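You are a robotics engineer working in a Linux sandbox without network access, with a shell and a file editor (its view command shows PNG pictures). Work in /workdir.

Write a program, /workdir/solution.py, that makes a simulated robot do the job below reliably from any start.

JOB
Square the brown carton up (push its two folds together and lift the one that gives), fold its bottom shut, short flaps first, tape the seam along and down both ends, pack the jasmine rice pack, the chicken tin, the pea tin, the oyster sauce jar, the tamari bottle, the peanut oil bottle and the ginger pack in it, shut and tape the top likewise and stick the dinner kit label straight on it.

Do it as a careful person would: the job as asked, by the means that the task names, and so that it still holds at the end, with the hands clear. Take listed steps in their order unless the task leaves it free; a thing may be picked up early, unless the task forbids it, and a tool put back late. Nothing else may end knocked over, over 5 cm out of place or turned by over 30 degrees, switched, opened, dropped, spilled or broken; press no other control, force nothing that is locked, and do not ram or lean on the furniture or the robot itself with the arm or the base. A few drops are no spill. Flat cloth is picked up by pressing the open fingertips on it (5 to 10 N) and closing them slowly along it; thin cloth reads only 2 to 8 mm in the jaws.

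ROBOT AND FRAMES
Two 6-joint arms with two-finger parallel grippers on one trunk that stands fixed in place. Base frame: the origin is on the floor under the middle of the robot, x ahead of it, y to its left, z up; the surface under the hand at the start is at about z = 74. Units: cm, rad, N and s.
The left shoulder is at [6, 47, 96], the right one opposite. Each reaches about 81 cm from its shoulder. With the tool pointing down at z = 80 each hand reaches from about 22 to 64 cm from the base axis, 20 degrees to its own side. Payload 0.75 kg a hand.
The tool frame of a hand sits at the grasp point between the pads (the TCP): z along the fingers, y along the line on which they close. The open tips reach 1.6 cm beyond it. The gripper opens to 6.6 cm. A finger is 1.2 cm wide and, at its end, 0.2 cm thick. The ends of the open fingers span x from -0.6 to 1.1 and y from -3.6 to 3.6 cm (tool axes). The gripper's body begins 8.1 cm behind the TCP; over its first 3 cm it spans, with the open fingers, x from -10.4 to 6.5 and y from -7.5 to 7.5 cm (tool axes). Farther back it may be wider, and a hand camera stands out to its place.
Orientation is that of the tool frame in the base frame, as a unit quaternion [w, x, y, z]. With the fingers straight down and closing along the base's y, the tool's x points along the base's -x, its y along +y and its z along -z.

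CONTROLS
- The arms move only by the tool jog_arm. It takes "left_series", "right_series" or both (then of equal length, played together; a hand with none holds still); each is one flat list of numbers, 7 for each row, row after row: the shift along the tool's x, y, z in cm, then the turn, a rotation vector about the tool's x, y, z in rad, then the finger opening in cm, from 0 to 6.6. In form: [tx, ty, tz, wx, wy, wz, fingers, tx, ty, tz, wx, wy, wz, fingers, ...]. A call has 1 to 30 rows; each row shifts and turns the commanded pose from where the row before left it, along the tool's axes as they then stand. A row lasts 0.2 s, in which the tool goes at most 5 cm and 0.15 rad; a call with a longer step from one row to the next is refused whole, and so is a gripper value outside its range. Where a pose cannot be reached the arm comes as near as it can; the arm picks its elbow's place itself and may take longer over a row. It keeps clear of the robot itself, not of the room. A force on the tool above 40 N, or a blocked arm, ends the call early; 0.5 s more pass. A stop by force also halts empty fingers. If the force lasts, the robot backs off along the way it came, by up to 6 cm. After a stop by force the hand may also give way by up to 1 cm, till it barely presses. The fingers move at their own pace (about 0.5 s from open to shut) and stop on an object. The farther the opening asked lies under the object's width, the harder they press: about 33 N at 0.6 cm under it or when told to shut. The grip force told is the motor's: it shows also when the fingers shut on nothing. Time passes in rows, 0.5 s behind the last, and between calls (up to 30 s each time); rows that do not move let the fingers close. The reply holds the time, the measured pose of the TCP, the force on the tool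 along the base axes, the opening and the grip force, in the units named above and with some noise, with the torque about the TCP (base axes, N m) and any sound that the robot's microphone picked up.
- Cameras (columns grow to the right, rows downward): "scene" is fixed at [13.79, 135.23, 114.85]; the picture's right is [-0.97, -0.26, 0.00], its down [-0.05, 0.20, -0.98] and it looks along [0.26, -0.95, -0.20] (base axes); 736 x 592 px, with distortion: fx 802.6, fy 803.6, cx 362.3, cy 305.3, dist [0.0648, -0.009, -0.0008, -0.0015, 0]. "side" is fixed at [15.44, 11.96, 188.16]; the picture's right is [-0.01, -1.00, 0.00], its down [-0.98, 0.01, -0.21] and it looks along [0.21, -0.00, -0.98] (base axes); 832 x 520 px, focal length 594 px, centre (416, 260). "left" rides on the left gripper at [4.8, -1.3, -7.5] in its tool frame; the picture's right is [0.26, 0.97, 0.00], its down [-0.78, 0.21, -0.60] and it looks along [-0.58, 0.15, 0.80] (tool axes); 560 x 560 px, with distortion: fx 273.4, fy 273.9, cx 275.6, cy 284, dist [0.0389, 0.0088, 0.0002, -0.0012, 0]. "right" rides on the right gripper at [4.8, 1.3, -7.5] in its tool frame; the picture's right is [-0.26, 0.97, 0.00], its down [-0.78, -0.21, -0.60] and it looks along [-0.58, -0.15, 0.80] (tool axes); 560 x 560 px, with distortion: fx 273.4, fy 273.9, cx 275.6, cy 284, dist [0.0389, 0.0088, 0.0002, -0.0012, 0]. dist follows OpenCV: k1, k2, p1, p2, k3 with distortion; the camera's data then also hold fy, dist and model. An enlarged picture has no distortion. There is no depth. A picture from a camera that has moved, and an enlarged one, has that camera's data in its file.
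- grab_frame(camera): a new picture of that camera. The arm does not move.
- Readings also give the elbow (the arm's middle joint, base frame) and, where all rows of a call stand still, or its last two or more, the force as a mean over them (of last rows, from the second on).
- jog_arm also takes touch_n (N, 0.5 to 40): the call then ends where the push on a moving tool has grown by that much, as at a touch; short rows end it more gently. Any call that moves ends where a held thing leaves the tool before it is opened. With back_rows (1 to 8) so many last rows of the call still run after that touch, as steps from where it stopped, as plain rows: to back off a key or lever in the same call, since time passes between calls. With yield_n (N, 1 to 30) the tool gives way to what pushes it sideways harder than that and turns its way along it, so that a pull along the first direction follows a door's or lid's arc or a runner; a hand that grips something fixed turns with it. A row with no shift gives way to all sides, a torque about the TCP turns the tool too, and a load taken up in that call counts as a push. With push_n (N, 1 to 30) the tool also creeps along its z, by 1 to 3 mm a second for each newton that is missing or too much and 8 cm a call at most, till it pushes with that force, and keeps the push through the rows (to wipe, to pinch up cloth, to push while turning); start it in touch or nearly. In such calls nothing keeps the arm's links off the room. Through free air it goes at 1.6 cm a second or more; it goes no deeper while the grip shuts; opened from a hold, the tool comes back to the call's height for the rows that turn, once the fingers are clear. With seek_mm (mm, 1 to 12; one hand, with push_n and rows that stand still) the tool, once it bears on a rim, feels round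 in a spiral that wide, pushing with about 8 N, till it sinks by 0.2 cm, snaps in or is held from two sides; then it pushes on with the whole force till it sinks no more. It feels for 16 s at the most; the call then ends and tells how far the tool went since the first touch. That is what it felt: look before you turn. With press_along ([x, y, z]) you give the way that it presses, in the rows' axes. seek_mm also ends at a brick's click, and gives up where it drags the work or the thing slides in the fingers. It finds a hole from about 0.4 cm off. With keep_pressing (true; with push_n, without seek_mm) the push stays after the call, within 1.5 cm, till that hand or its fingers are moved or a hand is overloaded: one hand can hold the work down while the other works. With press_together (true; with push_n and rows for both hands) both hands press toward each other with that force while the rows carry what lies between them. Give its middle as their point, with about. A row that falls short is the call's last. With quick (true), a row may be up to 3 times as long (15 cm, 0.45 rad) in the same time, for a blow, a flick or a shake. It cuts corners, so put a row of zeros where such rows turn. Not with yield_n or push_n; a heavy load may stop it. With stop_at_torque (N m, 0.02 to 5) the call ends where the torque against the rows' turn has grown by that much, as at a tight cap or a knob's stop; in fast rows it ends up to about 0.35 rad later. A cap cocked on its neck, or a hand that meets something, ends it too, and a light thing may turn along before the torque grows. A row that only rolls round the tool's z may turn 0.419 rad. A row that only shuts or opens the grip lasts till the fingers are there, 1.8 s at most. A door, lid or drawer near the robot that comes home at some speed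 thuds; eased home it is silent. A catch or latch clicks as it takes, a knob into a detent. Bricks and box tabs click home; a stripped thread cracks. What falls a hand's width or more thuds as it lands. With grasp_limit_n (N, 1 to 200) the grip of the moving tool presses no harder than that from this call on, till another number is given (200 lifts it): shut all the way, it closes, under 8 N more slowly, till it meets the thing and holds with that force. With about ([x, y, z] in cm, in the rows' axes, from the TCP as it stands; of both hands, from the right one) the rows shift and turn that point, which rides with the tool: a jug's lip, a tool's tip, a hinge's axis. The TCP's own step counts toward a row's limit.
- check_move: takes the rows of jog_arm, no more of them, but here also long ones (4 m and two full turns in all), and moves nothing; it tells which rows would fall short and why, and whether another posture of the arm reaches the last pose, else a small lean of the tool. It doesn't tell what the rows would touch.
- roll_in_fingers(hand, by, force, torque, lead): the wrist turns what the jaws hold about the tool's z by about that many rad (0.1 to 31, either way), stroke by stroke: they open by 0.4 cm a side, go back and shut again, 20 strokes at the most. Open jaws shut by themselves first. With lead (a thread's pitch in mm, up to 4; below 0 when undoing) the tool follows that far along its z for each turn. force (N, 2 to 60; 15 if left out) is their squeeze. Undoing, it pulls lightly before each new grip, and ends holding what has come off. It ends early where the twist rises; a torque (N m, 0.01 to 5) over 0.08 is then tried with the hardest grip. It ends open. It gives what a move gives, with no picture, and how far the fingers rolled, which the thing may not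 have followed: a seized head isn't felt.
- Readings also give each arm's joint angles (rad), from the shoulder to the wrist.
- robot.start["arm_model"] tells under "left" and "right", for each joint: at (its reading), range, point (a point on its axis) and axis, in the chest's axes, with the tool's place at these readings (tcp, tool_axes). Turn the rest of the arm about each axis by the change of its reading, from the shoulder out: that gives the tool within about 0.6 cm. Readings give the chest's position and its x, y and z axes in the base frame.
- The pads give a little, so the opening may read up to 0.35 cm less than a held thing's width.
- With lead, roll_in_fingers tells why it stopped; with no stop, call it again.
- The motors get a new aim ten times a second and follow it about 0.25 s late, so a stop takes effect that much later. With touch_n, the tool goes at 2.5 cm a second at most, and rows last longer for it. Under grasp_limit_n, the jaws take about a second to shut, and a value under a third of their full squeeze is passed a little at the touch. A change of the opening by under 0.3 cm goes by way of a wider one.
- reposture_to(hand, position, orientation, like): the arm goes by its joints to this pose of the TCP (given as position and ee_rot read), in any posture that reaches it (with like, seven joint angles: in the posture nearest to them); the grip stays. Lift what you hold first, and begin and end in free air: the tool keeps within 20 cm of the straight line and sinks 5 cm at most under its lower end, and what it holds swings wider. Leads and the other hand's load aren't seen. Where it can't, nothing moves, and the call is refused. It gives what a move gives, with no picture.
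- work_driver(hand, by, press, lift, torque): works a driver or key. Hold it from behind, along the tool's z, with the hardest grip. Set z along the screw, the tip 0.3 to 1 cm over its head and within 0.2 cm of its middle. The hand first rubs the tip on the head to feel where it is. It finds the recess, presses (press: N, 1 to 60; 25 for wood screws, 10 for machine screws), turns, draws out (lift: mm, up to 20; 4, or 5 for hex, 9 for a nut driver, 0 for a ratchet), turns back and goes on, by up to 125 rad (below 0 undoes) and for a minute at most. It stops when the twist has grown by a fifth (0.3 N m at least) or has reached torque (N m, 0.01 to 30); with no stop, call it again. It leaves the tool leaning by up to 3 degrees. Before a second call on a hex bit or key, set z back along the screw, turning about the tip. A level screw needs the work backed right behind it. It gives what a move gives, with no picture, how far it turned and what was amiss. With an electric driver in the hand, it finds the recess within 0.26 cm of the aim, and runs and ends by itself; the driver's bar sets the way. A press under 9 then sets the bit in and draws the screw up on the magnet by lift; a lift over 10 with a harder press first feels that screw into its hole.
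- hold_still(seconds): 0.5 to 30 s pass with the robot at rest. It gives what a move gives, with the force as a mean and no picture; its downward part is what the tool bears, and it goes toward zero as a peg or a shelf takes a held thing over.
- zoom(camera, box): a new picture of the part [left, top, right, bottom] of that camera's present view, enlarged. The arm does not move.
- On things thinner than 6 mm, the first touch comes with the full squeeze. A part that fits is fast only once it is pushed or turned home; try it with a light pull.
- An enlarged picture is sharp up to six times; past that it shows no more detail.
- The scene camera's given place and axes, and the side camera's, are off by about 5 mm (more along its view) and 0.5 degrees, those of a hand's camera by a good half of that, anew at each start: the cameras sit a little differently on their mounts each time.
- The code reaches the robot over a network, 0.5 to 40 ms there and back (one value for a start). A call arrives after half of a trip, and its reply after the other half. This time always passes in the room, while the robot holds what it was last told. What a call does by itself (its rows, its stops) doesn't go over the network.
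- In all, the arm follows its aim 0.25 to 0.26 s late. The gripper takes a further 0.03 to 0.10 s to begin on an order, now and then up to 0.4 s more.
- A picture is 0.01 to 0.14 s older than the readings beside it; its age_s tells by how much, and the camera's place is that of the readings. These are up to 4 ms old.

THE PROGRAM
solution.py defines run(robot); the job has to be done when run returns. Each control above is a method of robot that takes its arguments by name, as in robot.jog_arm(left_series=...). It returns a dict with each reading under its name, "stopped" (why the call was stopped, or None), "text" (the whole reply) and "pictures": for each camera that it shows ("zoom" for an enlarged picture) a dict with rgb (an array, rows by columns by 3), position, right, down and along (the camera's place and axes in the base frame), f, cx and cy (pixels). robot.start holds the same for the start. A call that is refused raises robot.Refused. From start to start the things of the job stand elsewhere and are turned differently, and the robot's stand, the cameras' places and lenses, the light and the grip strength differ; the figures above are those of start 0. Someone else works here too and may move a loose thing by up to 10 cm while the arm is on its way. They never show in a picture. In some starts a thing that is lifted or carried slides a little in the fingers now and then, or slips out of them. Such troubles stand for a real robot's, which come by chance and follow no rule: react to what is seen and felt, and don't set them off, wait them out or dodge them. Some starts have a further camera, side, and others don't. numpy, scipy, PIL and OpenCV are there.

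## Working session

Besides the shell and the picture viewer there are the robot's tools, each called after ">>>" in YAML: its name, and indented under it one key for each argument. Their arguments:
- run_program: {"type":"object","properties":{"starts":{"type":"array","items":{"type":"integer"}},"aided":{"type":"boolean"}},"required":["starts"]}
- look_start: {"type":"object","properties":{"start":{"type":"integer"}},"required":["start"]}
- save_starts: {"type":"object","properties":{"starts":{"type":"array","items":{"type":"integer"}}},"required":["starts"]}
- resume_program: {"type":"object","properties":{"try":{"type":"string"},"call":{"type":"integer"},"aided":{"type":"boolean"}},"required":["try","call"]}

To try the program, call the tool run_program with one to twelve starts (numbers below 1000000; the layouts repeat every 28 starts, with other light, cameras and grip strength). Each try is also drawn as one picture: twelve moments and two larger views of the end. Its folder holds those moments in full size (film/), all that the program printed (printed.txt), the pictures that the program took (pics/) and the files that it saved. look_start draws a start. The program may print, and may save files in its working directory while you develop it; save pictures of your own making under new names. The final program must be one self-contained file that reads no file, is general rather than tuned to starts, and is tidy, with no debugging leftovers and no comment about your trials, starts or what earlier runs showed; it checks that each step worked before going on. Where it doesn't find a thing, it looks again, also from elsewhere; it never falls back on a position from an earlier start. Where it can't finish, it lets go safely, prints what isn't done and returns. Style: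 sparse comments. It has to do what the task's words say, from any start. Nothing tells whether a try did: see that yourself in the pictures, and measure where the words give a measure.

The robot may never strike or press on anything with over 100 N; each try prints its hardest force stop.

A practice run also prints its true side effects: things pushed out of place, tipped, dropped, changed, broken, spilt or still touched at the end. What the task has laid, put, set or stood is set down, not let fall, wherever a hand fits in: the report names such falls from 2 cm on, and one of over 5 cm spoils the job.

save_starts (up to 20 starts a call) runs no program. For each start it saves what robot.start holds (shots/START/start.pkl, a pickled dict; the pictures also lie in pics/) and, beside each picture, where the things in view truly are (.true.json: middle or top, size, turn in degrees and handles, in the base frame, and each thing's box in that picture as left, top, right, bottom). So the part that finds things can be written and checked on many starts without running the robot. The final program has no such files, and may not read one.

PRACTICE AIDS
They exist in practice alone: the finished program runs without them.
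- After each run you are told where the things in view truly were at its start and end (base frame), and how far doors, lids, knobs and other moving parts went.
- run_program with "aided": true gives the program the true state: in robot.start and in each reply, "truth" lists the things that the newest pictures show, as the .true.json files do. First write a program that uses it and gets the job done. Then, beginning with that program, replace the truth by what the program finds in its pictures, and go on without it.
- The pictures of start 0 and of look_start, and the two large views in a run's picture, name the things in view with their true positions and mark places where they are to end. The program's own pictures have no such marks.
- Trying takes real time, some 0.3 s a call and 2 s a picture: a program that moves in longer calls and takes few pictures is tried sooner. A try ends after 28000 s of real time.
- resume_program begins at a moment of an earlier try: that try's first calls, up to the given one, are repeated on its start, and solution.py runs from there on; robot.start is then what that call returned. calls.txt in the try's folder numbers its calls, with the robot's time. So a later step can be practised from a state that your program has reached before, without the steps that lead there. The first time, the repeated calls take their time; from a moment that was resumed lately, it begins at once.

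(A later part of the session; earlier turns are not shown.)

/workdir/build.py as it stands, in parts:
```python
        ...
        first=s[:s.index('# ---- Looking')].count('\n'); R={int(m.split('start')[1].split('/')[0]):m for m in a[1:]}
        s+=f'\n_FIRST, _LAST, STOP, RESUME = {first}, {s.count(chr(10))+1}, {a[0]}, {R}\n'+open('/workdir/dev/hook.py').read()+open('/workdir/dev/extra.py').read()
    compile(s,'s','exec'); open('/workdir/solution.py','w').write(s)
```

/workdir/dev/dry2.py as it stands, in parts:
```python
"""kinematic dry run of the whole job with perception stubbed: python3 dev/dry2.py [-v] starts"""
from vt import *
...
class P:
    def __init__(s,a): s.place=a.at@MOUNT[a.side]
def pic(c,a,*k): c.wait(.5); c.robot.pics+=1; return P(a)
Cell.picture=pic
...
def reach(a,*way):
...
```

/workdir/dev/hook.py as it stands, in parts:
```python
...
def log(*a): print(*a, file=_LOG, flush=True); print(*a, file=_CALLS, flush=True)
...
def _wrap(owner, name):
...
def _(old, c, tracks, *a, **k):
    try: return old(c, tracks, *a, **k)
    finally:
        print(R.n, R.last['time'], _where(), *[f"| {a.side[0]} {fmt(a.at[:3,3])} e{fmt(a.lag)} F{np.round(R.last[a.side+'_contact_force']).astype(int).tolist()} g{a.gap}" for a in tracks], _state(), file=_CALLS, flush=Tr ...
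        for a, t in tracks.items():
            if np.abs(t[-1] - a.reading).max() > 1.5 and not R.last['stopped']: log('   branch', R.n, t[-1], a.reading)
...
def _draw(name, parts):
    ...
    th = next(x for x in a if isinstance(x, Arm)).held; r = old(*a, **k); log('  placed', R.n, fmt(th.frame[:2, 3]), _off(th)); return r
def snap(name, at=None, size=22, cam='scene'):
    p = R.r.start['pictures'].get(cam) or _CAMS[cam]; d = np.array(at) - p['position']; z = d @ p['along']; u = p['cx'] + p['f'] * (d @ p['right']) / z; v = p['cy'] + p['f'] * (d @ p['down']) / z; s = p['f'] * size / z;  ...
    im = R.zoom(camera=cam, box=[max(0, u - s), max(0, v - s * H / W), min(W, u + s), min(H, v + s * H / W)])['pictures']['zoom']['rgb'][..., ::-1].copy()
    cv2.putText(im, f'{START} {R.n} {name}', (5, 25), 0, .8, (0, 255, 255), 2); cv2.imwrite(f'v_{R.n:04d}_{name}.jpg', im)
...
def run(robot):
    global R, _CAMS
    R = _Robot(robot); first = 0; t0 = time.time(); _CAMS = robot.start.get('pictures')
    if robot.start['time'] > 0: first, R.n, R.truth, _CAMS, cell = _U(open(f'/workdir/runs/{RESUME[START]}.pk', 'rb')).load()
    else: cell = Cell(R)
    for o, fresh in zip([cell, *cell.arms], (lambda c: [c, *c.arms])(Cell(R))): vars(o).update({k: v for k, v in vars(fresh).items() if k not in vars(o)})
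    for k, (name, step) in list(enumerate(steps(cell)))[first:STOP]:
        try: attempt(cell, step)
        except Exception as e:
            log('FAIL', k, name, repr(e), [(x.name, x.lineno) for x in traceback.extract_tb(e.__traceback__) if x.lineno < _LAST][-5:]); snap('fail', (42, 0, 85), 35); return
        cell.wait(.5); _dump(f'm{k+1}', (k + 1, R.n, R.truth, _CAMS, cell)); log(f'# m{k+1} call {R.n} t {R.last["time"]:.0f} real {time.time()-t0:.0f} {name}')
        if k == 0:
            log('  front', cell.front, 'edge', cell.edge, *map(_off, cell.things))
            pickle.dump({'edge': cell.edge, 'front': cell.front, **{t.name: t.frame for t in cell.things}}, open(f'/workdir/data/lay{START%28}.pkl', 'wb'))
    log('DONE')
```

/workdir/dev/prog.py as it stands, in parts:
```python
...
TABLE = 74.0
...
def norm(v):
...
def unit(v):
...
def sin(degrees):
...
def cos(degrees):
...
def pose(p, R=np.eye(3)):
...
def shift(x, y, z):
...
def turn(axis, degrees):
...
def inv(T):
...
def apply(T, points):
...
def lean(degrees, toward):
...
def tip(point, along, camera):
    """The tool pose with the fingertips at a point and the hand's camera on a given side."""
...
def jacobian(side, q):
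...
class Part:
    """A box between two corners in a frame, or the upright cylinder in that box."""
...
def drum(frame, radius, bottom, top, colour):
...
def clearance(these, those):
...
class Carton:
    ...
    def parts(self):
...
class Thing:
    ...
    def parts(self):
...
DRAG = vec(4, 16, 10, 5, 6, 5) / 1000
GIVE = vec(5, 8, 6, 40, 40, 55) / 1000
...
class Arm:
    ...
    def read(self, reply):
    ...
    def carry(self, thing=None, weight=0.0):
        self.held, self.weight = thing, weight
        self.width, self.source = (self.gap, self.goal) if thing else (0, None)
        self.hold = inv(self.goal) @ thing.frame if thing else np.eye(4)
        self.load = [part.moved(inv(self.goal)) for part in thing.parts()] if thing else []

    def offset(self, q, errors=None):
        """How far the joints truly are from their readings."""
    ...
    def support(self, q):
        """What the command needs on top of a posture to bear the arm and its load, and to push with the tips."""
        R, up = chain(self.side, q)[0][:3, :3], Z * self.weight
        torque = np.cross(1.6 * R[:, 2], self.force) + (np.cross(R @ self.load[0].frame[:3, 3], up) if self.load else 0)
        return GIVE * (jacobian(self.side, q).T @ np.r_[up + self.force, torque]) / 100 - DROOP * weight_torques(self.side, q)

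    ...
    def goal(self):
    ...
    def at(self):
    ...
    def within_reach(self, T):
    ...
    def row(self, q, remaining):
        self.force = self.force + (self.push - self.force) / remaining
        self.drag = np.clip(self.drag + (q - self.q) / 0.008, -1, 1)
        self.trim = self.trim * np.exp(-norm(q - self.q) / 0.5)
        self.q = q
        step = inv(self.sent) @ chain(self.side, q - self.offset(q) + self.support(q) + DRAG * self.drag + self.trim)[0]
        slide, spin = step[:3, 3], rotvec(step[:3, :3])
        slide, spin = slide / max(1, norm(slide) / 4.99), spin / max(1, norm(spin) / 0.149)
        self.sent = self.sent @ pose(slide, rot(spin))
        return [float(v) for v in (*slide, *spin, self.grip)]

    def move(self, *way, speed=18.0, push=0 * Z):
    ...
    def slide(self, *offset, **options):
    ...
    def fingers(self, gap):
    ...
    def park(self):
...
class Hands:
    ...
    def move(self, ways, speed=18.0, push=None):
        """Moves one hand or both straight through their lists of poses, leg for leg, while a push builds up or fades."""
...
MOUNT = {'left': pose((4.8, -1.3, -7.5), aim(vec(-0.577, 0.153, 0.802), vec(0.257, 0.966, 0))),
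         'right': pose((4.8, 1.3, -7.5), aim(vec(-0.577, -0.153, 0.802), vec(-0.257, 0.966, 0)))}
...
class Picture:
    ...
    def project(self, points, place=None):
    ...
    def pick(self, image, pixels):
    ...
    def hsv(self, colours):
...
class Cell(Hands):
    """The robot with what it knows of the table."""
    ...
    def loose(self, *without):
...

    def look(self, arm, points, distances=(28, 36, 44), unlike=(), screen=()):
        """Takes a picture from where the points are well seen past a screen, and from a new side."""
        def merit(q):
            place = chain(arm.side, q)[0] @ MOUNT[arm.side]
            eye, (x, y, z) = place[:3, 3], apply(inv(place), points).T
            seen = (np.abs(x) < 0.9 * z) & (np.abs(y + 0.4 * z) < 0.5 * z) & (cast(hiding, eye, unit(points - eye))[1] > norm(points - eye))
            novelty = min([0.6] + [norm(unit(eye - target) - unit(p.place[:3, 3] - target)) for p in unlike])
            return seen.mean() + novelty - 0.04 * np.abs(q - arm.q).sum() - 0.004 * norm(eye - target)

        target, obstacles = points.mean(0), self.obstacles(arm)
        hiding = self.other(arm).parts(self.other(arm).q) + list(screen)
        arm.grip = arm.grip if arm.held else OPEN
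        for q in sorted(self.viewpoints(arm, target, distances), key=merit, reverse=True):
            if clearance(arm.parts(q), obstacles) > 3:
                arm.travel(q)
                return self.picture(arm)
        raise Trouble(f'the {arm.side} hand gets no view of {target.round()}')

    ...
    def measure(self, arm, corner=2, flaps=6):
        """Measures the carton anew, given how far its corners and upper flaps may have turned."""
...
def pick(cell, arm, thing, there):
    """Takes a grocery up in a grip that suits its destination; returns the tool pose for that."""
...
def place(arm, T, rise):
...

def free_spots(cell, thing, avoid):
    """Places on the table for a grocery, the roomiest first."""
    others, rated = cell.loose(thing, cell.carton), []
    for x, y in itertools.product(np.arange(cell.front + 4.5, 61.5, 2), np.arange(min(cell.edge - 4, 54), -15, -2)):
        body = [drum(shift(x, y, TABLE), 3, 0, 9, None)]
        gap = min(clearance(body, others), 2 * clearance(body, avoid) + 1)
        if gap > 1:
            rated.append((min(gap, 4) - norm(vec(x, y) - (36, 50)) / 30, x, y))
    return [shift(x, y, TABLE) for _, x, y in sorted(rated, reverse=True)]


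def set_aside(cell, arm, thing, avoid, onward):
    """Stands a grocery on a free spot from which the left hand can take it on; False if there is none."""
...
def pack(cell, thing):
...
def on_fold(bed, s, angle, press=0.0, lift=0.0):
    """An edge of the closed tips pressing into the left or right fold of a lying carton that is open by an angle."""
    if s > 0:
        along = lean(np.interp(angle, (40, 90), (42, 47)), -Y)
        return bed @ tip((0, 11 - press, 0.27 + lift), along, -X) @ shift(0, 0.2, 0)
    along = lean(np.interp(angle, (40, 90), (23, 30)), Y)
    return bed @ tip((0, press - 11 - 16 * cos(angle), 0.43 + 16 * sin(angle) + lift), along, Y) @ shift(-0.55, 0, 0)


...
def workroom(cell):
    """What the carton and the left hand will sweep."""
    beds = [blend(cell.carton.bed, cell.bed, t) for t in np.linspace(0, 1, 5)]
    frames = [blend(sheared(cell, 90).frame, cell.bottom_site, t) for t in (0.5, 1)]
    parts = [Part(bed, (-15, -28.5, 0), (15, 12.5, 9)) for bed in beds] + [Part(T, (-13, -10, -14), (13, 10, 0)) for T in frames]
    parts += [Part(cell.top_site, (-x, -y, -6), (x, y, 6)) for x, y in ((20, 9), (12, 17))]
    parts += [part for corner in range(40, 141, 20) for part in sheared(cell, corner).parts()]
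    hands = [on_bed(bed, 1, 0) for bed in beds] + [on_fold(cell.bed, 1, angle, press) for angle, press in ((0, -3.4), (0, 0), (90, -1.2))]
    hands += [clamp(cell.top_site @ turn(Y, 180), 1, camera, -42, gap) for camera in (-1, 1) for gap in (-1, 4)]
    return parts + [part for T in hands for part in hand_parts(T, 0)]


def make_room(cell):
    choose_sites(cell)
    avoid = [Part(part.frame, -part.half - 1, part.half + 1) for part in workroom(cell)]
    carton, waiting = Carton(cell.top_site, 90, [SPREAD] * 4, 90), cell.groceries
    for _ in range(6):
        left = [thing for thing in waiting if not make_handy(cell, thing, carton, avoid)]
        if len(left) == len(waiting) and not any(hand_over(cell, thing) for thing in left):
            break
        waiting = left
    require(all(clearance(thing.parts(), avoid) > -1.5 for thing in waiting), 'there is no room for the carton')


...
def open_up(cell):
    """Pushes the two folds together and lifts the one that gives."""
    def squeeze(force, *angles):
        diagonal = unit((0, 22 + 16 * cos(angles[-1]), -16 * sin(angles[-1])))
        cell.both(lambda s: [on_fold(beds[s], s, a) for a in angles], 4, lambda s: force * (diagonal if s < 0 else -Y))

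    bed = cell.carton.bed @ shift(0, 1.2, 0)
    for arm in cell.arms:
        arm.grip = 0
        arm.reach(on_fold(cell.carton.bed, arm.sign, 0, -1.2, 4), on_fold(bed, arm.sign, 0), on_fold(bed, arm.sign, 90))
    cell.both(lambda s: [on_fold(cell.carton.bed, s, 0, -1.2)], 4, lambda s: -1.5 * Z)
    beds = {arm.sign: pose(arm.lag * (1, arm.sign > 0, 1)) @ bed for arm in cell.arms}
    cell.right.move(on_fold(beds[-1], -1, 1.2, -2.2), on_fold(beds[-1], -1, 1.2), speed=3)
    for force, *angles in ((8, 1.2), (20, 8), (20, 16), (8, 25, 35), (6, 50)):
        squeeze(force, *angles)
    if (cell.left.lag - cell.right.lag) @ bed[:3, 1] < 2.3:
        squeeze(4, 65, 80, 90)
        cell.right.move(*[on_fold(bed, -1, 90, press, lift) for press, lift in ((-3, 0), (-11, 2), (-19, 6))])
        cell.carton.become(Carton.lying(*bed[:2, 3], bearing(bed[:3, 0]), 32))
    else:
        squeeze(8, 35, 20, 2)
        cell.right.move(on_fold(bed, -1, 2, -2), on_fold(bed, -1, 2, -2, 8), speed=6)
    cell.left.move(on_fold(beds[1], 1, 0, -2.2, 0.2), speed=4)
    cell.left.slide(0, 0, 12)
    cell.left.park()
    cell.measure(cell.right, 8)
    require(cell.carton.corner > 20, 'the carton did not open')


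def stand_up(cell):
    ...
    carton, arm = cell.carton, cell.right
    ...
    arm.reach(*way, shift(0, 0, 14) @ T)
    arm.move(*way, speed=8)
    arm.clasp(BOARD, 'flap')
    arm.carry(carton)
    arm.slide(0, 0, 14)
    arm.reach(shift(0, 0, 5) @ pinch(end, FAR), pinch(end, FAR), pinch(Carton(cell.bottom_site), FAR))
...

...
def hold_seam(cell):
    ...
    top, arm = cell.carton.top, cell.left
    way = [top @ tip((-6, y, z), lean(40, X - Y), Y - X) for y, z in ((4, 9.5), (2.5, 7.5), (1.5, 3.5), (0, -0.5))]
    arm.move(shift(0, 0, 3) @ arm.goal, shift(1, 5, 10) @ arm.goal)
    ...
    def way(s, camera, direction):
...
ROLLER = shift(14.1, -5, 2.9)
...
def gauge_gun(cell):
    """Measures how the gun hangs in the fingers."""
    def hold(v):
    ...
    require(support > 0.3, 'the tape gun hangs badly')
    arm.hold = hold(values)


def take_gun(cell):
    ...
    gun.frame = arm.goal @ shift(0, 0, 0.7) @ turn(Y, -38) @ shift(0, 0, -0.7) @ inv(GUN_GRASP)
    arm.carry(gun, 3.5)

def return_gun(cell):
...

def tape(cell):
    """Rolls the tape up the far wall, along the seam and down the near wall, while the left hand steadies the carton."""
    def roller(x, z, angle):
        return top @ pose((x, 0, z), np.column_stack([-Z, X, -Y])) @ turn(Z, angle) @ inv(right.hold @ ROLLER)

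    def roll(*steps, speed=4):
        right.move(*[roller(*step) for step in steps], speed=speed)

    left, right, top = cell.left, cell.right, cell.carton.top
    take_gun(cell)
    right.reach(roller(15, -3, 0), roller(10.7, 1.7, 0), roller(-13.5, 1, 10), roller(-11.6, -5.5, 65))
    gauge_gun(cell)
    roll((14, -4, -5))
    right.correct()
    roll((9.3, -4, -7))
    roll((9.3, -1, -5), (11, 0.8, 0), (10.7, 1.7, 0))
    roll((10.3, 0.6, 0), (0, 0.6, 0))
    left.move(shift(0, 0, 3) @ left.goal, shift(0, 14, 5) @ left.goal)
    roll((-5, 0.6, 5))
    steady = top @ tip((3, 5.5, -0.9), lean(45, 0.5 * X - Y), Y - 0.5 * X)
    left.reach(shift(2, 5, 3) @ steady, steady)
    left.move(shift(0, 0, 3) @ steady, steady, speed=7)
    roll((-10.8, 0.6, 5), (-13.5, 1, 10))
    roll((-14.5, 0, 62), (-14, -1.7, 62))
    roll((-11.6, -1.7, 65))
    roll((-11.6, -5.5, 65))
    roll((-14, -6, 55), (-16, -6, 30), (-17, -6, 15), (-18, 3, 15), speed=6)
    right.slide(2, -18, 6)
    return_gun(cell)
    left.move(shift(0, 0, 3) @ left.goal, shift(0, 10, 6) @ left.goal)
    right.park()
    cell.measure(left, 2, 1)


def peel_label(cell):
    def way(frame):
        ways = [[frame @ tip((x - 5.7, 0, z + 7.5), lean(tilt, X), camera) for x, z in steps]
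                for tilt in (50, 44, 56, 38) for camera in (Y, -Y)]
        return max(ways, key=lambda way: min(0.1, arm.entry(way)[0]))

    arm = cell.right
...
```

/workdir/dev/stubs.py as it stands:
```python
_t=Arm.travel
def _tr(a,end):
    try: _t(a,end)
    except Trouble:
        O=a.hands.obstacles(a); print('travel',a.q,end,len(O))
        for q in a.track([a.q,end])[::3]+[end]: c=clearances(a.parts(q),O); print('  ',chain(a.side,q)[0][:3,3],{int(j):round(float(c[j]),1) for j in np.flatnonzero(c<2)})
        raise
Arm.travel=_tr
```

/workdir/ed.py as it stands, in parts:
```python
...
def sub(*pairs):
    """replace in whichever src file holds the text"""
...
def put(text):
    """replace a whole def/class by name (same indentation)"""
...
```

View /workdir/v/a.jpg

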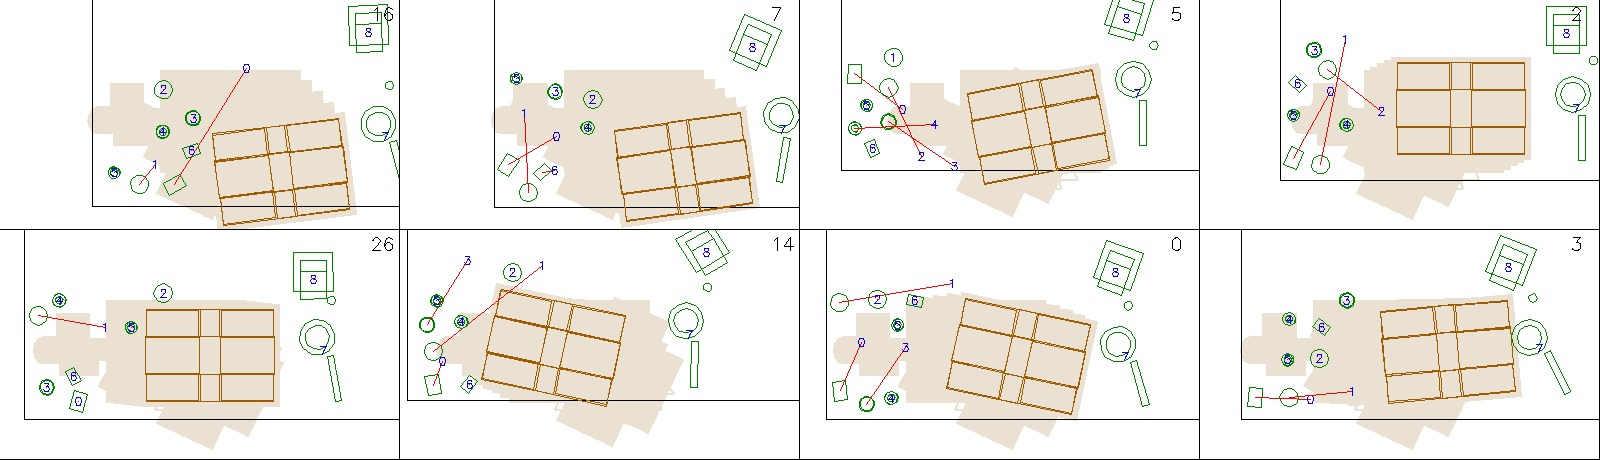

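View /workdir/v/b.jpg

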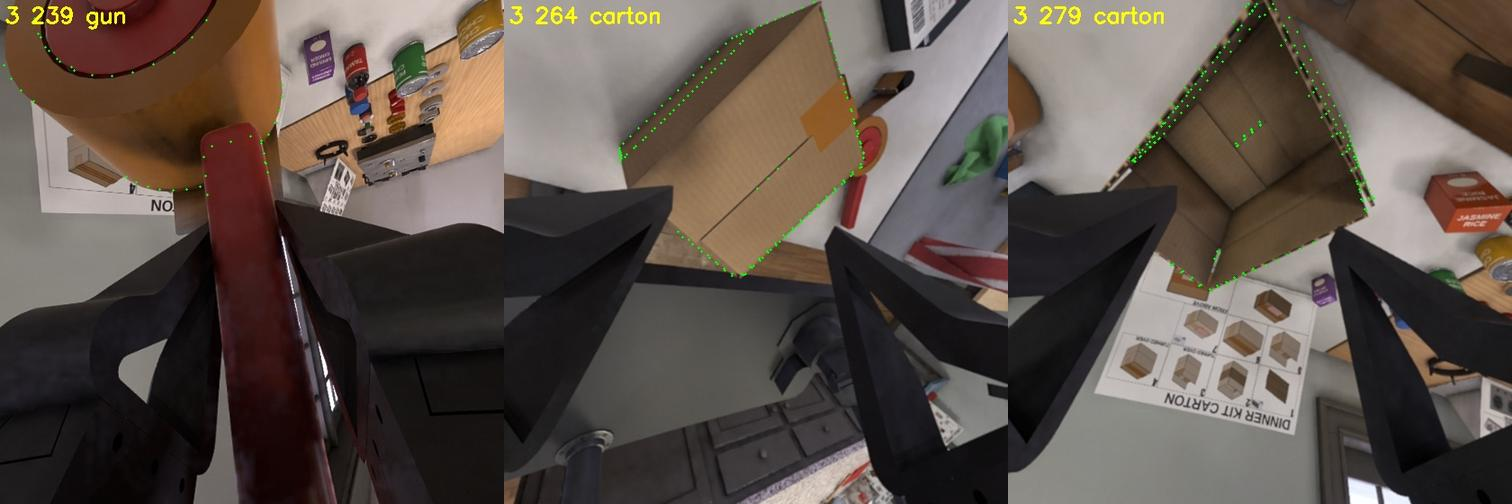

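```bash
cd /workdir; python3 - <<'E'
from ed import *
sub("""        along = lean(np.interp(angle, (40, 90), (42, 47)), -Y)
        return bed @ tip((0, 11 - press, 0.27 + lift), along, -X) @ shift(0, 0.2, 0)
    along = lean(np.interp(angle, (40, 90), (23, 30)), Y)
    return bed @ tip((0, press - 11 - 16 * cos(angle), 0.43 + 16 * sin(angle) + lift), along, Y) @ shift(-0.55, 0, 0)
""","""        return bed @ tip((0, 11 - press, 0.22 + 0.3 * late + lift), lean(34 + 10 * late, -Y), -X) @ shift(0, 0.2, 0)
    point = (0, press - 11 - 16 * cos(angle), 0.43 + 16 * sin(angle) + lift)
    return bed @ tip(point, lean(23 + 7 * late, Y), Y) @ shift(-0.55, 0, 0)
""","""that is open by an angle.\"\"\"
    if s > 0:""","""that is open by an angle.\"\"\"
    late = np.interp(angle, (50, 90), (0, 1))
    bed = bed @ shift(0, -2 * late, 0)
    if s > 0:""",
"on_fold(beds[1], 1, 0, -2.2, 0.2)","on_fold(beds[1], 1, 50, -0.5, 0.3)","((0, -3.4), (0, 0), (90, -1.2))","((0, -1.7), (90, -1.2))")
put('''
def free_spots(cell, thing, avoid):
    """Places on the table for a grocery, from the left edge inward."""
    others, rated = cell.loose(thing, cell.carton), []
    radius = max(part.half[0] if part.curved else 0.9 * norm(part.half[:2]) for part in thing.parts())
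    for x, y in itertools.product(np.arange(cell.front + 4.5, 62, 1.5), np.arange(min(cell.edge - 4, 54), -15, -1.5)):
        body = [drum(shift(x, y, TABLE), radius, 0, thing.height, None)]
        gap = clearance(body, others)
        if gap > 1.3 and clearance(body, avoid) > 0:
            rated.append((2 * min(gap, 2.5) + y / 3 - x / 12, x, y))
    return [shift(x, y, TABLE) for _, x, y in sorted(rated, reverse=True)]
''')
sub("avoid = [Part(part.frame, -part.half - 1, part.half + 1) for part in workroom(cell)]","avoid = [Part(part.frame, -part.half - 1, part.half + 1, None, part.curved) for part in workroom(cell)]")
E
cd dev; time python3 dry2.py -n4 16 7 5 2 26 14 0 3; cd ..; sed -n '/m7 call/,/m8 call/p' runs/060_start3/moves.txt | cut -c1-170
```

```text
16: 5 114 18 28 | 164s 115 calls 17 pics cpu 9
7: 5 86 18 28 | 136s 100 calls 15 pics cpu 6
5: 4 77 20 28 | 129s 89 calls 13 pics cpu 7
2: 4 63 16 28 | 110s 77 calls 11 pics cpu 5
26: 4 63 19 25 | 111s 76 calls 11 pics cpu 5
14: 4 49 16 27 | 96s 64 calls 9 pics cpu 4
0: 4 74 20 25 | 123s 88 calls 13 pics cpu 5
3: 4 102 26 27 | 159s 113 calls 17 pics cpu 6
# m7 call 228 t 382 real 595 fold the bottom
229 384.6 tape:1516 take_gun:1483 approach:1456 | r (47.0,-39.5,97.3) e(-0.1,0.2,0.1) F[-10, -1, -3] g6.61 S=92 bb=90 fb=90 lb=90 rb=93 C(44.0,0.4,87.6) y158 t90
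  sight 231 q0.82 moved 0.1 tape(-0.1,0.3)0
232 386.4 tape:1516 take_gun:1483 approach:1458 | r (47.0,-39.7,97.1) e(-0.1,0.1,-0.1) F[-10, -2, -4] g6.61 S=92 bb=90 fb=90 lb=90 rb=93 C(44.0,0.4,87.6) y158 t90
233 388.8 tape:1516 take_gun:1486 | r (43.3,-41.6,77.3) e(-0.2,-0.0,0.1) F[3, 2, 4] g4.49 S=92 bb=90 fb=90 rb=93 C(44.0,0.4,87.6) y158 t90
234 390.0 tape:1516 take_gun:1488 | r (43.3,-41.6,77.1) e(-0.2,-0.1,-0.1) F[-11, -1, 10] g2.19 S=92 bb=90 fb=90 rb=93 C(44.0,0.4,87.6) y158 t90
235 393.1 tape:1516 take_gun:1489 | r (46.9,-39.6,96.4) e(-0.2,0.2,-0.8) F[-1, -1, -10] g2.19 S=92 bb=90 fb=90 rb=93 C(44.0,0.4,87.6) y158 t90
237 403.6 tape:1517 | r (56.6,-13.2,110.0) e(-0.2,0.3,0.8) F[-14, -6, -10] g2.19 S=92 bb=90 fb=90 rb=93 C(44.0,0.3,87.6) y158 t90
  gun 239 (0.5,-0.0,-0.1,-0.6,-12.5,2.6) sup 0.64/43 ('(0.3,0.5,0.4)', '(0.5,0.1,0.9)')
240 405.8 tape:1519 roll:1513 | r (57.4,-12.9,108.9) e(-0.2,0.4,0.7) F[-18, -9, -13] g2.19 S=92 bb=90 fb=90 rb=93 C(44.0,0.3,87.6) y158 t90
241 407.5 tape:1521 roll:1513 | r (54.8,-12.1,107.6) e(0.9,-0.4,-0.4) F[24, 7, 2] g2.31 S=92 bb=90 fb=90 rb=93 C(44.0,0.3,87.6) y158 t90
   -- 242 {'heard': 'rip'}
242 409.7 tape:1522 roll:1513 | r (53.5,-11.2,113.7) e(0.5,0.2,-0.6) F[-3, -4, -10] g2.25 S=92 bb=90 fb=90 rb=93 C(44.0,0.3,87.6) y158 t90
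   -- 243 {'heard': 'rip, rip'}
243 413.8 tape:1523 roll:1513 | r (43.0,-6.5,114.7) e(-0.2,0.5,1.5) F[1, 2, 1] g2.21 S=92 bb=90 fb=90 rb=93 C(43.3,-0.8,87.6) y151 t90
244 415.3 tape:1524 | l (34.2,11.0,98.6) e(-0.2,-0.1,-0.5) F[5, -7, -2] g6.63 S=92 bb=90 fb=90 lb=91 rb=93 C(43.5,-0.5,87.6) y151 t90
   -- 245 {'heard': 'snap'}
245 417.6 tape:1525 roll:1513 | r (37.1,-4.0,114.7) e(0.0,0.4,1.3) F[8, 9, 9] g2.15  S=92 bb=90 fb=90 rb=93 C(43.5,-0.5,87.6) y151 t90
246 419.0 tape:1527 | l (46.9,4.0,96.6) e(-0.1,0.3,0.0) F[-8, 5, -1] g6.63 S=92 bb=90 fb=90 lb=90 rb=93 C(43.5,-0.5,87.6) y151 t90
247 420.7 tape:1528 | l (44.9,-1.7,95.1) e(-0.1,-0.4,1.5) F[4, -2, 13] g6.63 S=92 bb=90 fb=90 lb=90 rb=93 C(43.5,-0.6,87.6) y151 t90
248 423.8 tape:1529 roll:1513 | r (27.5,-0.1,114.4) e(-0.2,0.2,0.6) F[-2, -4, -8] g2.15 S=92 bb=90 fb=90 lb=90 rb=93 C(43.5,-0.6,87.6) y151 t90
249 429.6 tape:1530 roll:1513 | r (12.8,6.3,103.9) e(-0.3,0.2,0.5) F[-2, 2, -2] g2.19 S=92 bb=90 fb=90 lb=90 rb=93 C(43.5,-0.6,87.6) y151 t90
250 430.7 tape:1531 roll:1513 | r (14.1,5.8,102.4) e(-0.7,0.5,-0.2) F[-7, 12, -4] g2.23 S=92 bb=90 fb=90 lb=90 rb=93 C(43.5,-0.6,87.6) y151 t90
251 432.2 tape:1532 roll:1513 | r (14.3,5.6,99.3) e(-0.5,0.3,0.5) F[-4, 4, 0] g2.24 S=92 bb=90 fb=90 lb=90 rb=93 C(43.5,-0.6,87.6) y151 t90
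252 436.6 tape:1533 roll:1513 | r (21.9,2.6,116.0) e(-0.1,0.4,0.3) F[-1, -13, -12] g2.22 S=92 bb=90 fb=90 lb=90 rb=93 C(43.5,-0.6,87.6) y151 t90
253 438.5 tape:1534 | r (24.0,-15.3,122.0) e(0.0,0.5,0.2) F[2, 8, 1] g2.23 S=92 bb=90 fb=90 lb=90 rb=93 C(43.5,-0.6,87.6) y151 t90
255 446.0 tape:1535 return_gun:1498 | r (47.3,-39.4,97.8) e(0.2,0.4,0.6) F[0, 0, -3] g2.17 S=92 bb=90 fb=90 lb=90 rb=93 C(43.5,-0.6,87.6) y151 t90
256 447.8 tape:1535 return_gun:1499 | r (47.5,-39.5,88.9) e(0.4,0.3,0.7) F[1, 1, 4] g2.15 S=92 bb=90 fb=90 lb=90 rb=93 C(43.5,-0.6,87.6) y151 t90
257 450.4 tape:1535 return_gun:1502 | r (43.4,-41.4,77.1) e(-0.1,0.1,-0.1) F[4, 2, 2] g2.19 S=92 bb=90 fb=90 lb=90 rb=93 C(43.5,-0.6,87.6) y151 t90
258 451.3 tape:1535 return_gun:1503 | r (43.3,-41.5,77.1) e(-0.2,0.1,-0.1) F[2, 0, 3] g4.49 S=92 bb=90 fb=90 lb=90 rb=93 C(43.5,-0.6,87.6) y151 t90
259 453.1 tape:1535 return_gun:1504 | r (47.0,-39.3,97.0) e(-0.1,0.5,-0.2) F[-1, -1, -5] g4.49 S=92 bb=90 fb=90 lb=90 rb=93 C(43.5,-0.6,87.6) y151 t90
260 454.4 tape:1536 | l (44.9,8.7,98.9) e(-0.1,0.0,-0.8) F[9, -6, -2] g6.63 S=92 bb=90 fb=90 lb=90 rb=93 C(43.5,-0.6,87.6) y151 t90
261 459.1 tape:1537 | r (33.7,-41.6,107.7) e(-0.1,0.4,0.1) F[7, 3, 4] g6.57  S=92 bb=90 fb=90 lb=90 rb=93 C(43.5,-0.6,87.6) y151 t90
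262 462.6 tape:1538 measure:1002 look:906 | l (37.6,3.0,109.8) e(0.0,-0.2,-0.4) F[2, 1, -4] g6.63 S=92 bb=90 fb=90 lb=90 rb=93 C(43.5,-0.6,87.6) y151 t90
  measure 264 sup 0.67/150 at(39.7,-7.4) y-29 S92 [90, 90, 90, 90] err(-0.2,0.5,0.0)0 | S=92 bb=90 fb=90 lb=90 rb=93
# m8 call 265 t 465 real 763 tape the bottom
real	0m48.309s
user	0m47.895s
sys	0m0.114s
```

View /workdir/v/a.jpg

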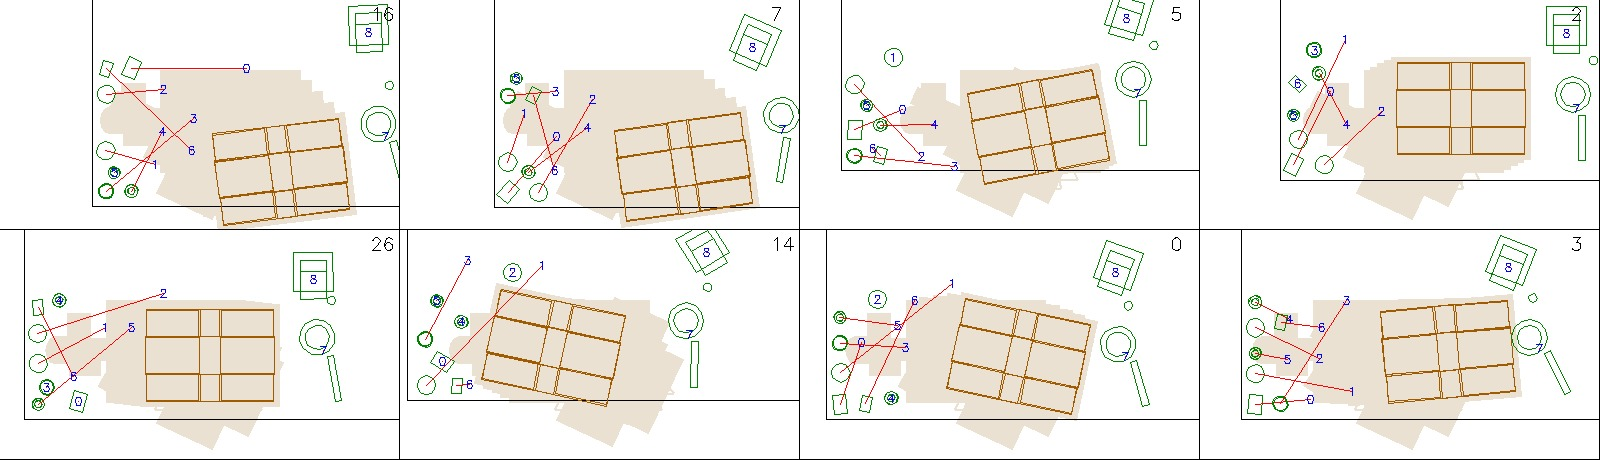

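```bash
cd /workdir; python3 - <<'E'
from ed import *
sub("torque = np.cross(1.6 * R[:, 2], self.force)","torque = np.cross(R @ self.point, self.force)",
"and to push with the tips.","and to push with its point.",
"        self.held, self.weight = thing, weight\n","        self.held, self.weight, self.point = thing, weight, 1.6 * Z\n",
"(self.push - self.force) / remaining","(self.push - self.force) / (remaining if self.push.any() else min(2, remaining))",
"    arm.hold = hold(values)\n","    arm.hold = hold(values)\n    arm.point = (arm.hold @ ROLLER)[:3, 3]\n",
"arm.carry(gun, 3.5)","arm.carry(gun, 3)",
"(1.5, 3.5), (0, -0.5))]","(1.5, 3.5), (0, 0.3))]",
"""    arm.move(*way, speed=8)
    cell.carton.upper[:] = 90
""","""    arm.move(*way, speed=8)
    arm.move(way[-1], push=-7 * Z)
    cell.carton.upper[:] = 90
""")
put('''
def tape(cell):
    """Rolls the tape up the far wall, along the seam and down the near wall, while the left hand steadies the carton."""
    def roller(x, z, angle):
        return top @ pose((x, 0, z), np.column_stack([-Z, X, -Y])) @ turn(Z, angle) @ inv(right.hold @ ROLLER)

    def roll(push, *steps, speed=4):
        right.move(*[roller(*step) for step in steps], speed=speed, push=top[:3, :3] @ push)

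    left, right, top = cell.left, cell.right, cell.carton.top
    take_gun(cell)
    right.reach(roller(15.5, -3, -5), roller(10.7, 1.7, 0), roller(-13.5, 1, 10), roller(-12, -5.5, 65))
    gauge_gun(cell)
    roll(0 * X, (15, -4.5, -7), (12.5, -4.5, -7))
    roll(-4 * X, (11.5, -4.5, -9))
    roll(-4 * X, (11.5, -2.5, -9))
    roll(-4 * X, (11.5, -0.5, -9))
    roll(-2.5 * X - 3 * Z, (11.5, 1, -4))
    roll(-7 * Z, (10.5, 1.5, 0))
    roll(-7 * Z, (5, 1.5, 0))
    roll(-7 * Z, (0, 1.5, 0))
    left.move(shift(0, 0, 3) @ left.goal, shift(0, 14, 5) @ left.goal)
    roll(-7 * Z, (-5, 1.5, 5))
    steady = top @ tip((3, 5.5, 0.4), lean(45, 0.5 * X - Y), Y - 0.5 * X)
    left.reach(shift(2, 5, 3) @ steady, steady)
    left.move(shift(0, 0, 3) @ steady, steady, speed=7)
    left.move(steady, push=-8 * Z)
    roll(-7 * Z, (-10.5, 1.5, 5))
    roll(1.5 * X - 2 * Z, (-12.3, 1.1, 10))
    roll(0 * X, (-13.5, 0.8, 10), (-14, 0, 62), (-13, -1.2, 62))
    roll(6 * X, (-12.4, -1.2, 65))
    roll(6 * X, (-12.4, -3.5, 65))
    roll(6 * X, (-12.4, -5.5, 65))
    roll(0 * X, (-14, -6, 55), (-16, -6, 30), (-17, -6, 15), (-18, 3, 15), speed=6)
    right.slide(2, -18, 6)
    return_gun(cell)
    left.move(shift(0, 0, 3) @ left.goal, shift(0, 10, 6) @ left.goal)
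    right.park()
    cell.measure(left, 2, 1)
    tape_gaps(cell)


def tape_gaps(cell):
    """The share of the seam and of each end that shows no tape."""
    top, gaps = cell.carton.top, []
    strips = [[(x, 0, 0.3) for x in range(-10, 11)]] + [[(11.5 * s, 0, -z) for z in np.arange(0.8, 5, 0.5)] for s in (1, -1)]
    for strip in strips:
        lines = [apply(top, np.array(strip) + y * Y) for y in (-1.2, 1.2, -4.5, 4.5)]
        picture = cell.look(cell.left, np.vstack(lines), (20, 26, 32), screen=cell.carton.parts())
        depth = [picture.hsv(picture.pick(picture.rgb, picture.project(line)))[:, 1] for line in lines]
        gaps.append(np.mean(depth[:2], 0) - np.mean(depth[2:], 0))
    return gaps
''')
E
cat > src/i_run.py <<'E'
# ---- The job ----

def steps(cell):
    yield 'find everything', survey
    yield 'make room', make_room
    yield 'lay the carton ready', slide_to_bed
    yield 'open the carton', open_up
    yield 'stand it up', stand_up
    yield 'square it', square
    yield 'fold the bottom', shut_bottom
    yield 'tape the bottom', tape
    yield 'turn the carton over', turn_over
    yield 'spread the top flaps', spread_flaps
    for thing in cell.groceries:
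        yield f'pack the {thing.name}', lambda cell, thing=thing: pack(cell, thing)
    yield 'fold the top', shut_top
    yield 'tape the top', tape
    yield 'stick the label on', label


def let_go(cell):
    """Puts back what the hands hold and takes them clear."""
    for arm in cell.arms[::-1]:
        if arm.held is cell.gun:
            arm.slide(0, 0, 8, speed=8)
            return_gun(cell)
        elif arm.held in cell.groceries:
            arm.move(arm.within_reach(shift(0, 0, max(0, 97 - arm.goal[2, 3])) @ arm.goal), speed=10)
            place(arm, arm.source, 5)
        elif clearance(arm.parts(arm.q), cell.loose()) < 2:
            arm.carry()
            arm.fingers(arm.gap + 1)
            arm.move(arm.within_reach(shift(0, 0, 4) @ arm.goal @ shift(0, 0, -5)), speed=8)
        arm.park()


def attempt(cell, step):
    for remaining in range(3, -1, -1):
        try:
            return step(cell)
        except (Trouble, cell.robot.Refused) as trouble:
            print(trouble)
            if not remaining or step in (stand_up, square, shut_bottom, tape, turn_over, spread_flaps, shut_top, label):
                raise
            let_go(cell)


def run(robot):
    cell = Cell(robot)
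    for name, step in steps(cell):
        step(cell)
E
python3 - <<'E'
s=open('/workdir/dev/hook.py').read()
s=s.replace("def snap(","""@_wrap(None, 'let_go')
def _(old, c, *a, **k):
    e = sys.exc_info()[1]; e and log('  RETRY', R.n, str(e)[:90], [(x.name, x.lineno) for x in traceback.extract_tb(e.__traceback__) if _FIRST < x.lineno < _LAST][1:]); e and snap('retry', (42, 10, 85), 35); return old(c, *a, **k)
@_wrap(None, 'tape_gaps')
def _(old, c, *a, **k):
    r = old(c, *a, **k); log('  tape', *[''.join(str(int(np.clip(x * 30, 0, 9))) for x in g) for g in r], c.heard.count('rip')); c.heard = ''; return r
def _feel(a):
    if not a.push.any(): return ''
    J = jacobian(a.side, a.reading); n = unit(a.push); j = (J.T @ np.r_[n, np.cross(a.at[:3, :3] @ a.point, n)] / 100 * GIVE / DRAG)
    d = (a.q - a.offset(a.q) - a.reading + a.trim + 0 * DRAG * a.drag) / DRAG
    return ' P%.0f%+.1f' % (norm(a.push), j @ d / (j @ j))
def snap(""").replace('g{a.gap}"','g{a.gap}{_feel(a)}"')
s=s.replace("    log('DONE')","    cell.look(cell.left, apply(cell.carton.top, [(x, y, 0) for x in (-11, 11) for y in (-8, 8)])); _draw('end', cell.carton.parts()[:1]); cell.left.park(); log('DONE')")
open('/workdir/dev/hook.py','w').write(s)
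E
cat >> dev/stubs.py <<'E'
def _tg(c):
    top=c.carton.top
    for strip in [[(x, 0, 0.3) for x in range(-10, 11)]] + [[(11.5 * s, 0, -z) for z in np.arange(0.8, 5, 0.5)] for s in (1, -1)]:
        p=c.look(c.left,np.vstack([apply(top, np.array(strip) + y * Y) for y in (-1.2, 1.2, -4.5, 4.5)]),(20,26,32),screen=c.carton.parts())
        if V: print('eye',apply(inv(top),p.place[:3,3]))
prog.tape_gaps=_tg
E
cd dev; python3 dry2.py -v 16 14; cat smoke.py
```

```text
eye [-5.25 11.7  14.52]
eye [ 6.37 11.74 12.28]
eye [-11.12   8.53  15.73]
eye [-8.01  0.71 17.9 ]
eye [ 8.16  7.83 14.92]
eye [-11.02   8.34  15.53]
16: 5 114 18 28 19[stand it up plat -2.2 [1295, 481]] 18 80 87 34 31 23 26[pack the chicken tin thing -1.0 [1641, 1158]] 20[pack the pea tin thing -0.4 [1641, 1158]] 22 19 20[pack the peanut oil bottle thing -0.7 [1641, 1158]] 20 47 88 63[stick the label on hh -0.6 [1617, 481]] | 782s 426 calls 56 pics cpu 24
room 0.05 (1294, 'stand_up') right
eye [-5.44 11.77 15.09]
eye [ 0.97  7.11 12.93]
eye [-14.27   1.89  18.78]
eye [-8.17  0.74 18.61]
eye [ 8.02  7.81 15.69]
eye [-11.15   8.31  16.09]
14: 4 49 16 27 22[stand it up plat -2.0 [1295, 481]] 19 83 87 34 31 24 21[pack the chicken tin thing -0.9 [1641, 1158]] 20[pack the pea tin thing -0.1 [1641, 1158]] 22 20 22[pack the peanut oil bottle thing -0.2 [1641, 1158]] 21 47 88 61[stick the label on hh -0.7 [1617, 481]] | 718s 374 calls 48 pics cpu 17
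"""runs solution.py (with harness) on the mock, real vision code on meaningless pictures but results overridden"""
import sys,os,runpy; sys.path[:0]=['/workdir/dev']
from mock import Mock
import layouts,numpy as np
os.makedirs('/tmp/dry_start999',exist_ok=True); os.chdir('/tmp/dry_start999')
k=int(sys.argv[1]); g={'__file__':'/workdir/solution.py','__name__':'sol'}; exec(compile(open('/workdir/solution.py').read().replace('/workdir/data/lay','/tmp/lay'),'/workdir/solution.py','exec'),g)
T=layouts.load(k); fit=g['fit']; t=T['brown carton']; spot=g['spot']
def f(P,b,guess,sp,bl=None,pl=None): fit(P[:1],b,guess,sp,(3,),pl); return np.array(guess,float),1,100
g['fit']=f; g['search']=lambda *a:(spot(*t['centre'][:2],74,t['yaw']+90),1); g['likeness']=lambda P,p,F,*a:np.ones(len(F))
def loc(c,th,P,*a):
    l=T['dinner kit label']; u=T.get(th.name)
    if th.frame is None: th.frame=spot(*u['centre'][:2],74,u['yaw']) if u else spot(*l['centre'][:2],74,l['yaw']+90) if 'label' in th.name else spot(l['centre'][0]-22,l['centre'][1]-3,74,0)
    return True
g['Cell'].locate=loc; fe=g['Cell'].find_edges
def e(c,P): fe(c,P[:1]); c.front,c.edge=26,52
g['Cell'].find_edges=e; g['Arm'].clasp=lambda a,w,n:a.fingers(w)
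exec(open('/workdir/dev/stubs.py').read().replace('prog.',''),g)
g['run'](Mock(k)); os.system('tail -n 3 log.txt | cut -c1-400')
```

```bash
cd /workdir; python3 - <<'E'
from ed import *
sub("unlike=(), screen=()):","unlike=(), screen=(), facing=Z):",
"            return seen.mean() + novelty - ","            return seen.mean() + novelty + min(0.6, unit(eye - target) @ facing) - ",
"""    for strip in strips:
""","""    for strip, arm, facing in zip(strips, (cell.right, cell.right, cell.left), (Z, top[:3, 0], -top[:3, 0])):
""","cell.look(cell.left, np.vstack(lines), (20, 26, 32), screen=cell.carton.parts())","cell.look(arm, np.vstack(lines), (24, 32), facing=facing)",
"""    right.park()
    cell.measure(left, 2, 1)
""","""    left.park()
    cell.measure(right, 2, 1)
""")
s=open('dev/stubs.py').read(); s=s[:s.index('def _tg')]; open('dev/stubs.py','w').write(s)
s=open('dev/dry2.py').read(); s=s.replace("s.place=a.at@MOUNT[a.side]\n","s.place=a.at@MOUNT[a.side]; s.rgb=0; V and 'tape_gaps' in str(traceback.extract_stack()) and print('eye',apply(inv(a.hands.carton.top),s.place[:3,3]))\n    hsv=project=lambda s,x:x\n    pick=lambda s,i,x:x\n"); open('dev/dry2.py','w').write(s)
E
cd dev; python3 dry2.py -v 14; cd ..; python3 build.py 99; python3 dev/smoke.py 0; grep " P[0-9]" /tmp/dry_start999/moves.txt | tail -2
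```

```text
room 0.05 (1294, 'stand_up') right
eye [  6.38 -13.4   18.25]
eye [ 19.73 -17.89  11.77]
eye [-27.69  11.13  10.37]
eye [ 4.13 -8.71 21.57]
eye [ 19.95 -17.99  11.74]
eye [-26.75   0.85  15.71]
14: 4 49 16 27 22[stand it up plat -2.0 [1295, 481]] 19 83 87 33 31 24 21[pack the chicken tin thing -0.9 [1641, 1158]] 20[pack the pea tin thing -0.1 [1641, 1158]] 22 20 22[pack the peanut oil bottle thing -0.2 [1641, 1158]] 21 47 87 62[stick the label on hh -0.7 [1617, 481]] | 716s 374 calls 48 pics cpu 16
# m19 call 495 t 772 real 18 tape the top
# m20 call 528 t 835 real 19 stick the label on
DONE
472 736.8000000000222 tape:1555 roll:1531 | r (14.9,9.8,93.6) e(1.6,-1.0,0.6) F[0, 0, 0] g2.2 P6-8.1  S=2 C(46.1,5.3,74.2) y-102 t0
473 737.9000000000224 tape:1556 roll:1531 | r (14.9,9.8,91.5) e(1.5,-1.0,0.6) F[0, 0, 0] g2.2 P6-7.9  S=2 C(46.1,5.3,74.2) y-102 t0
```

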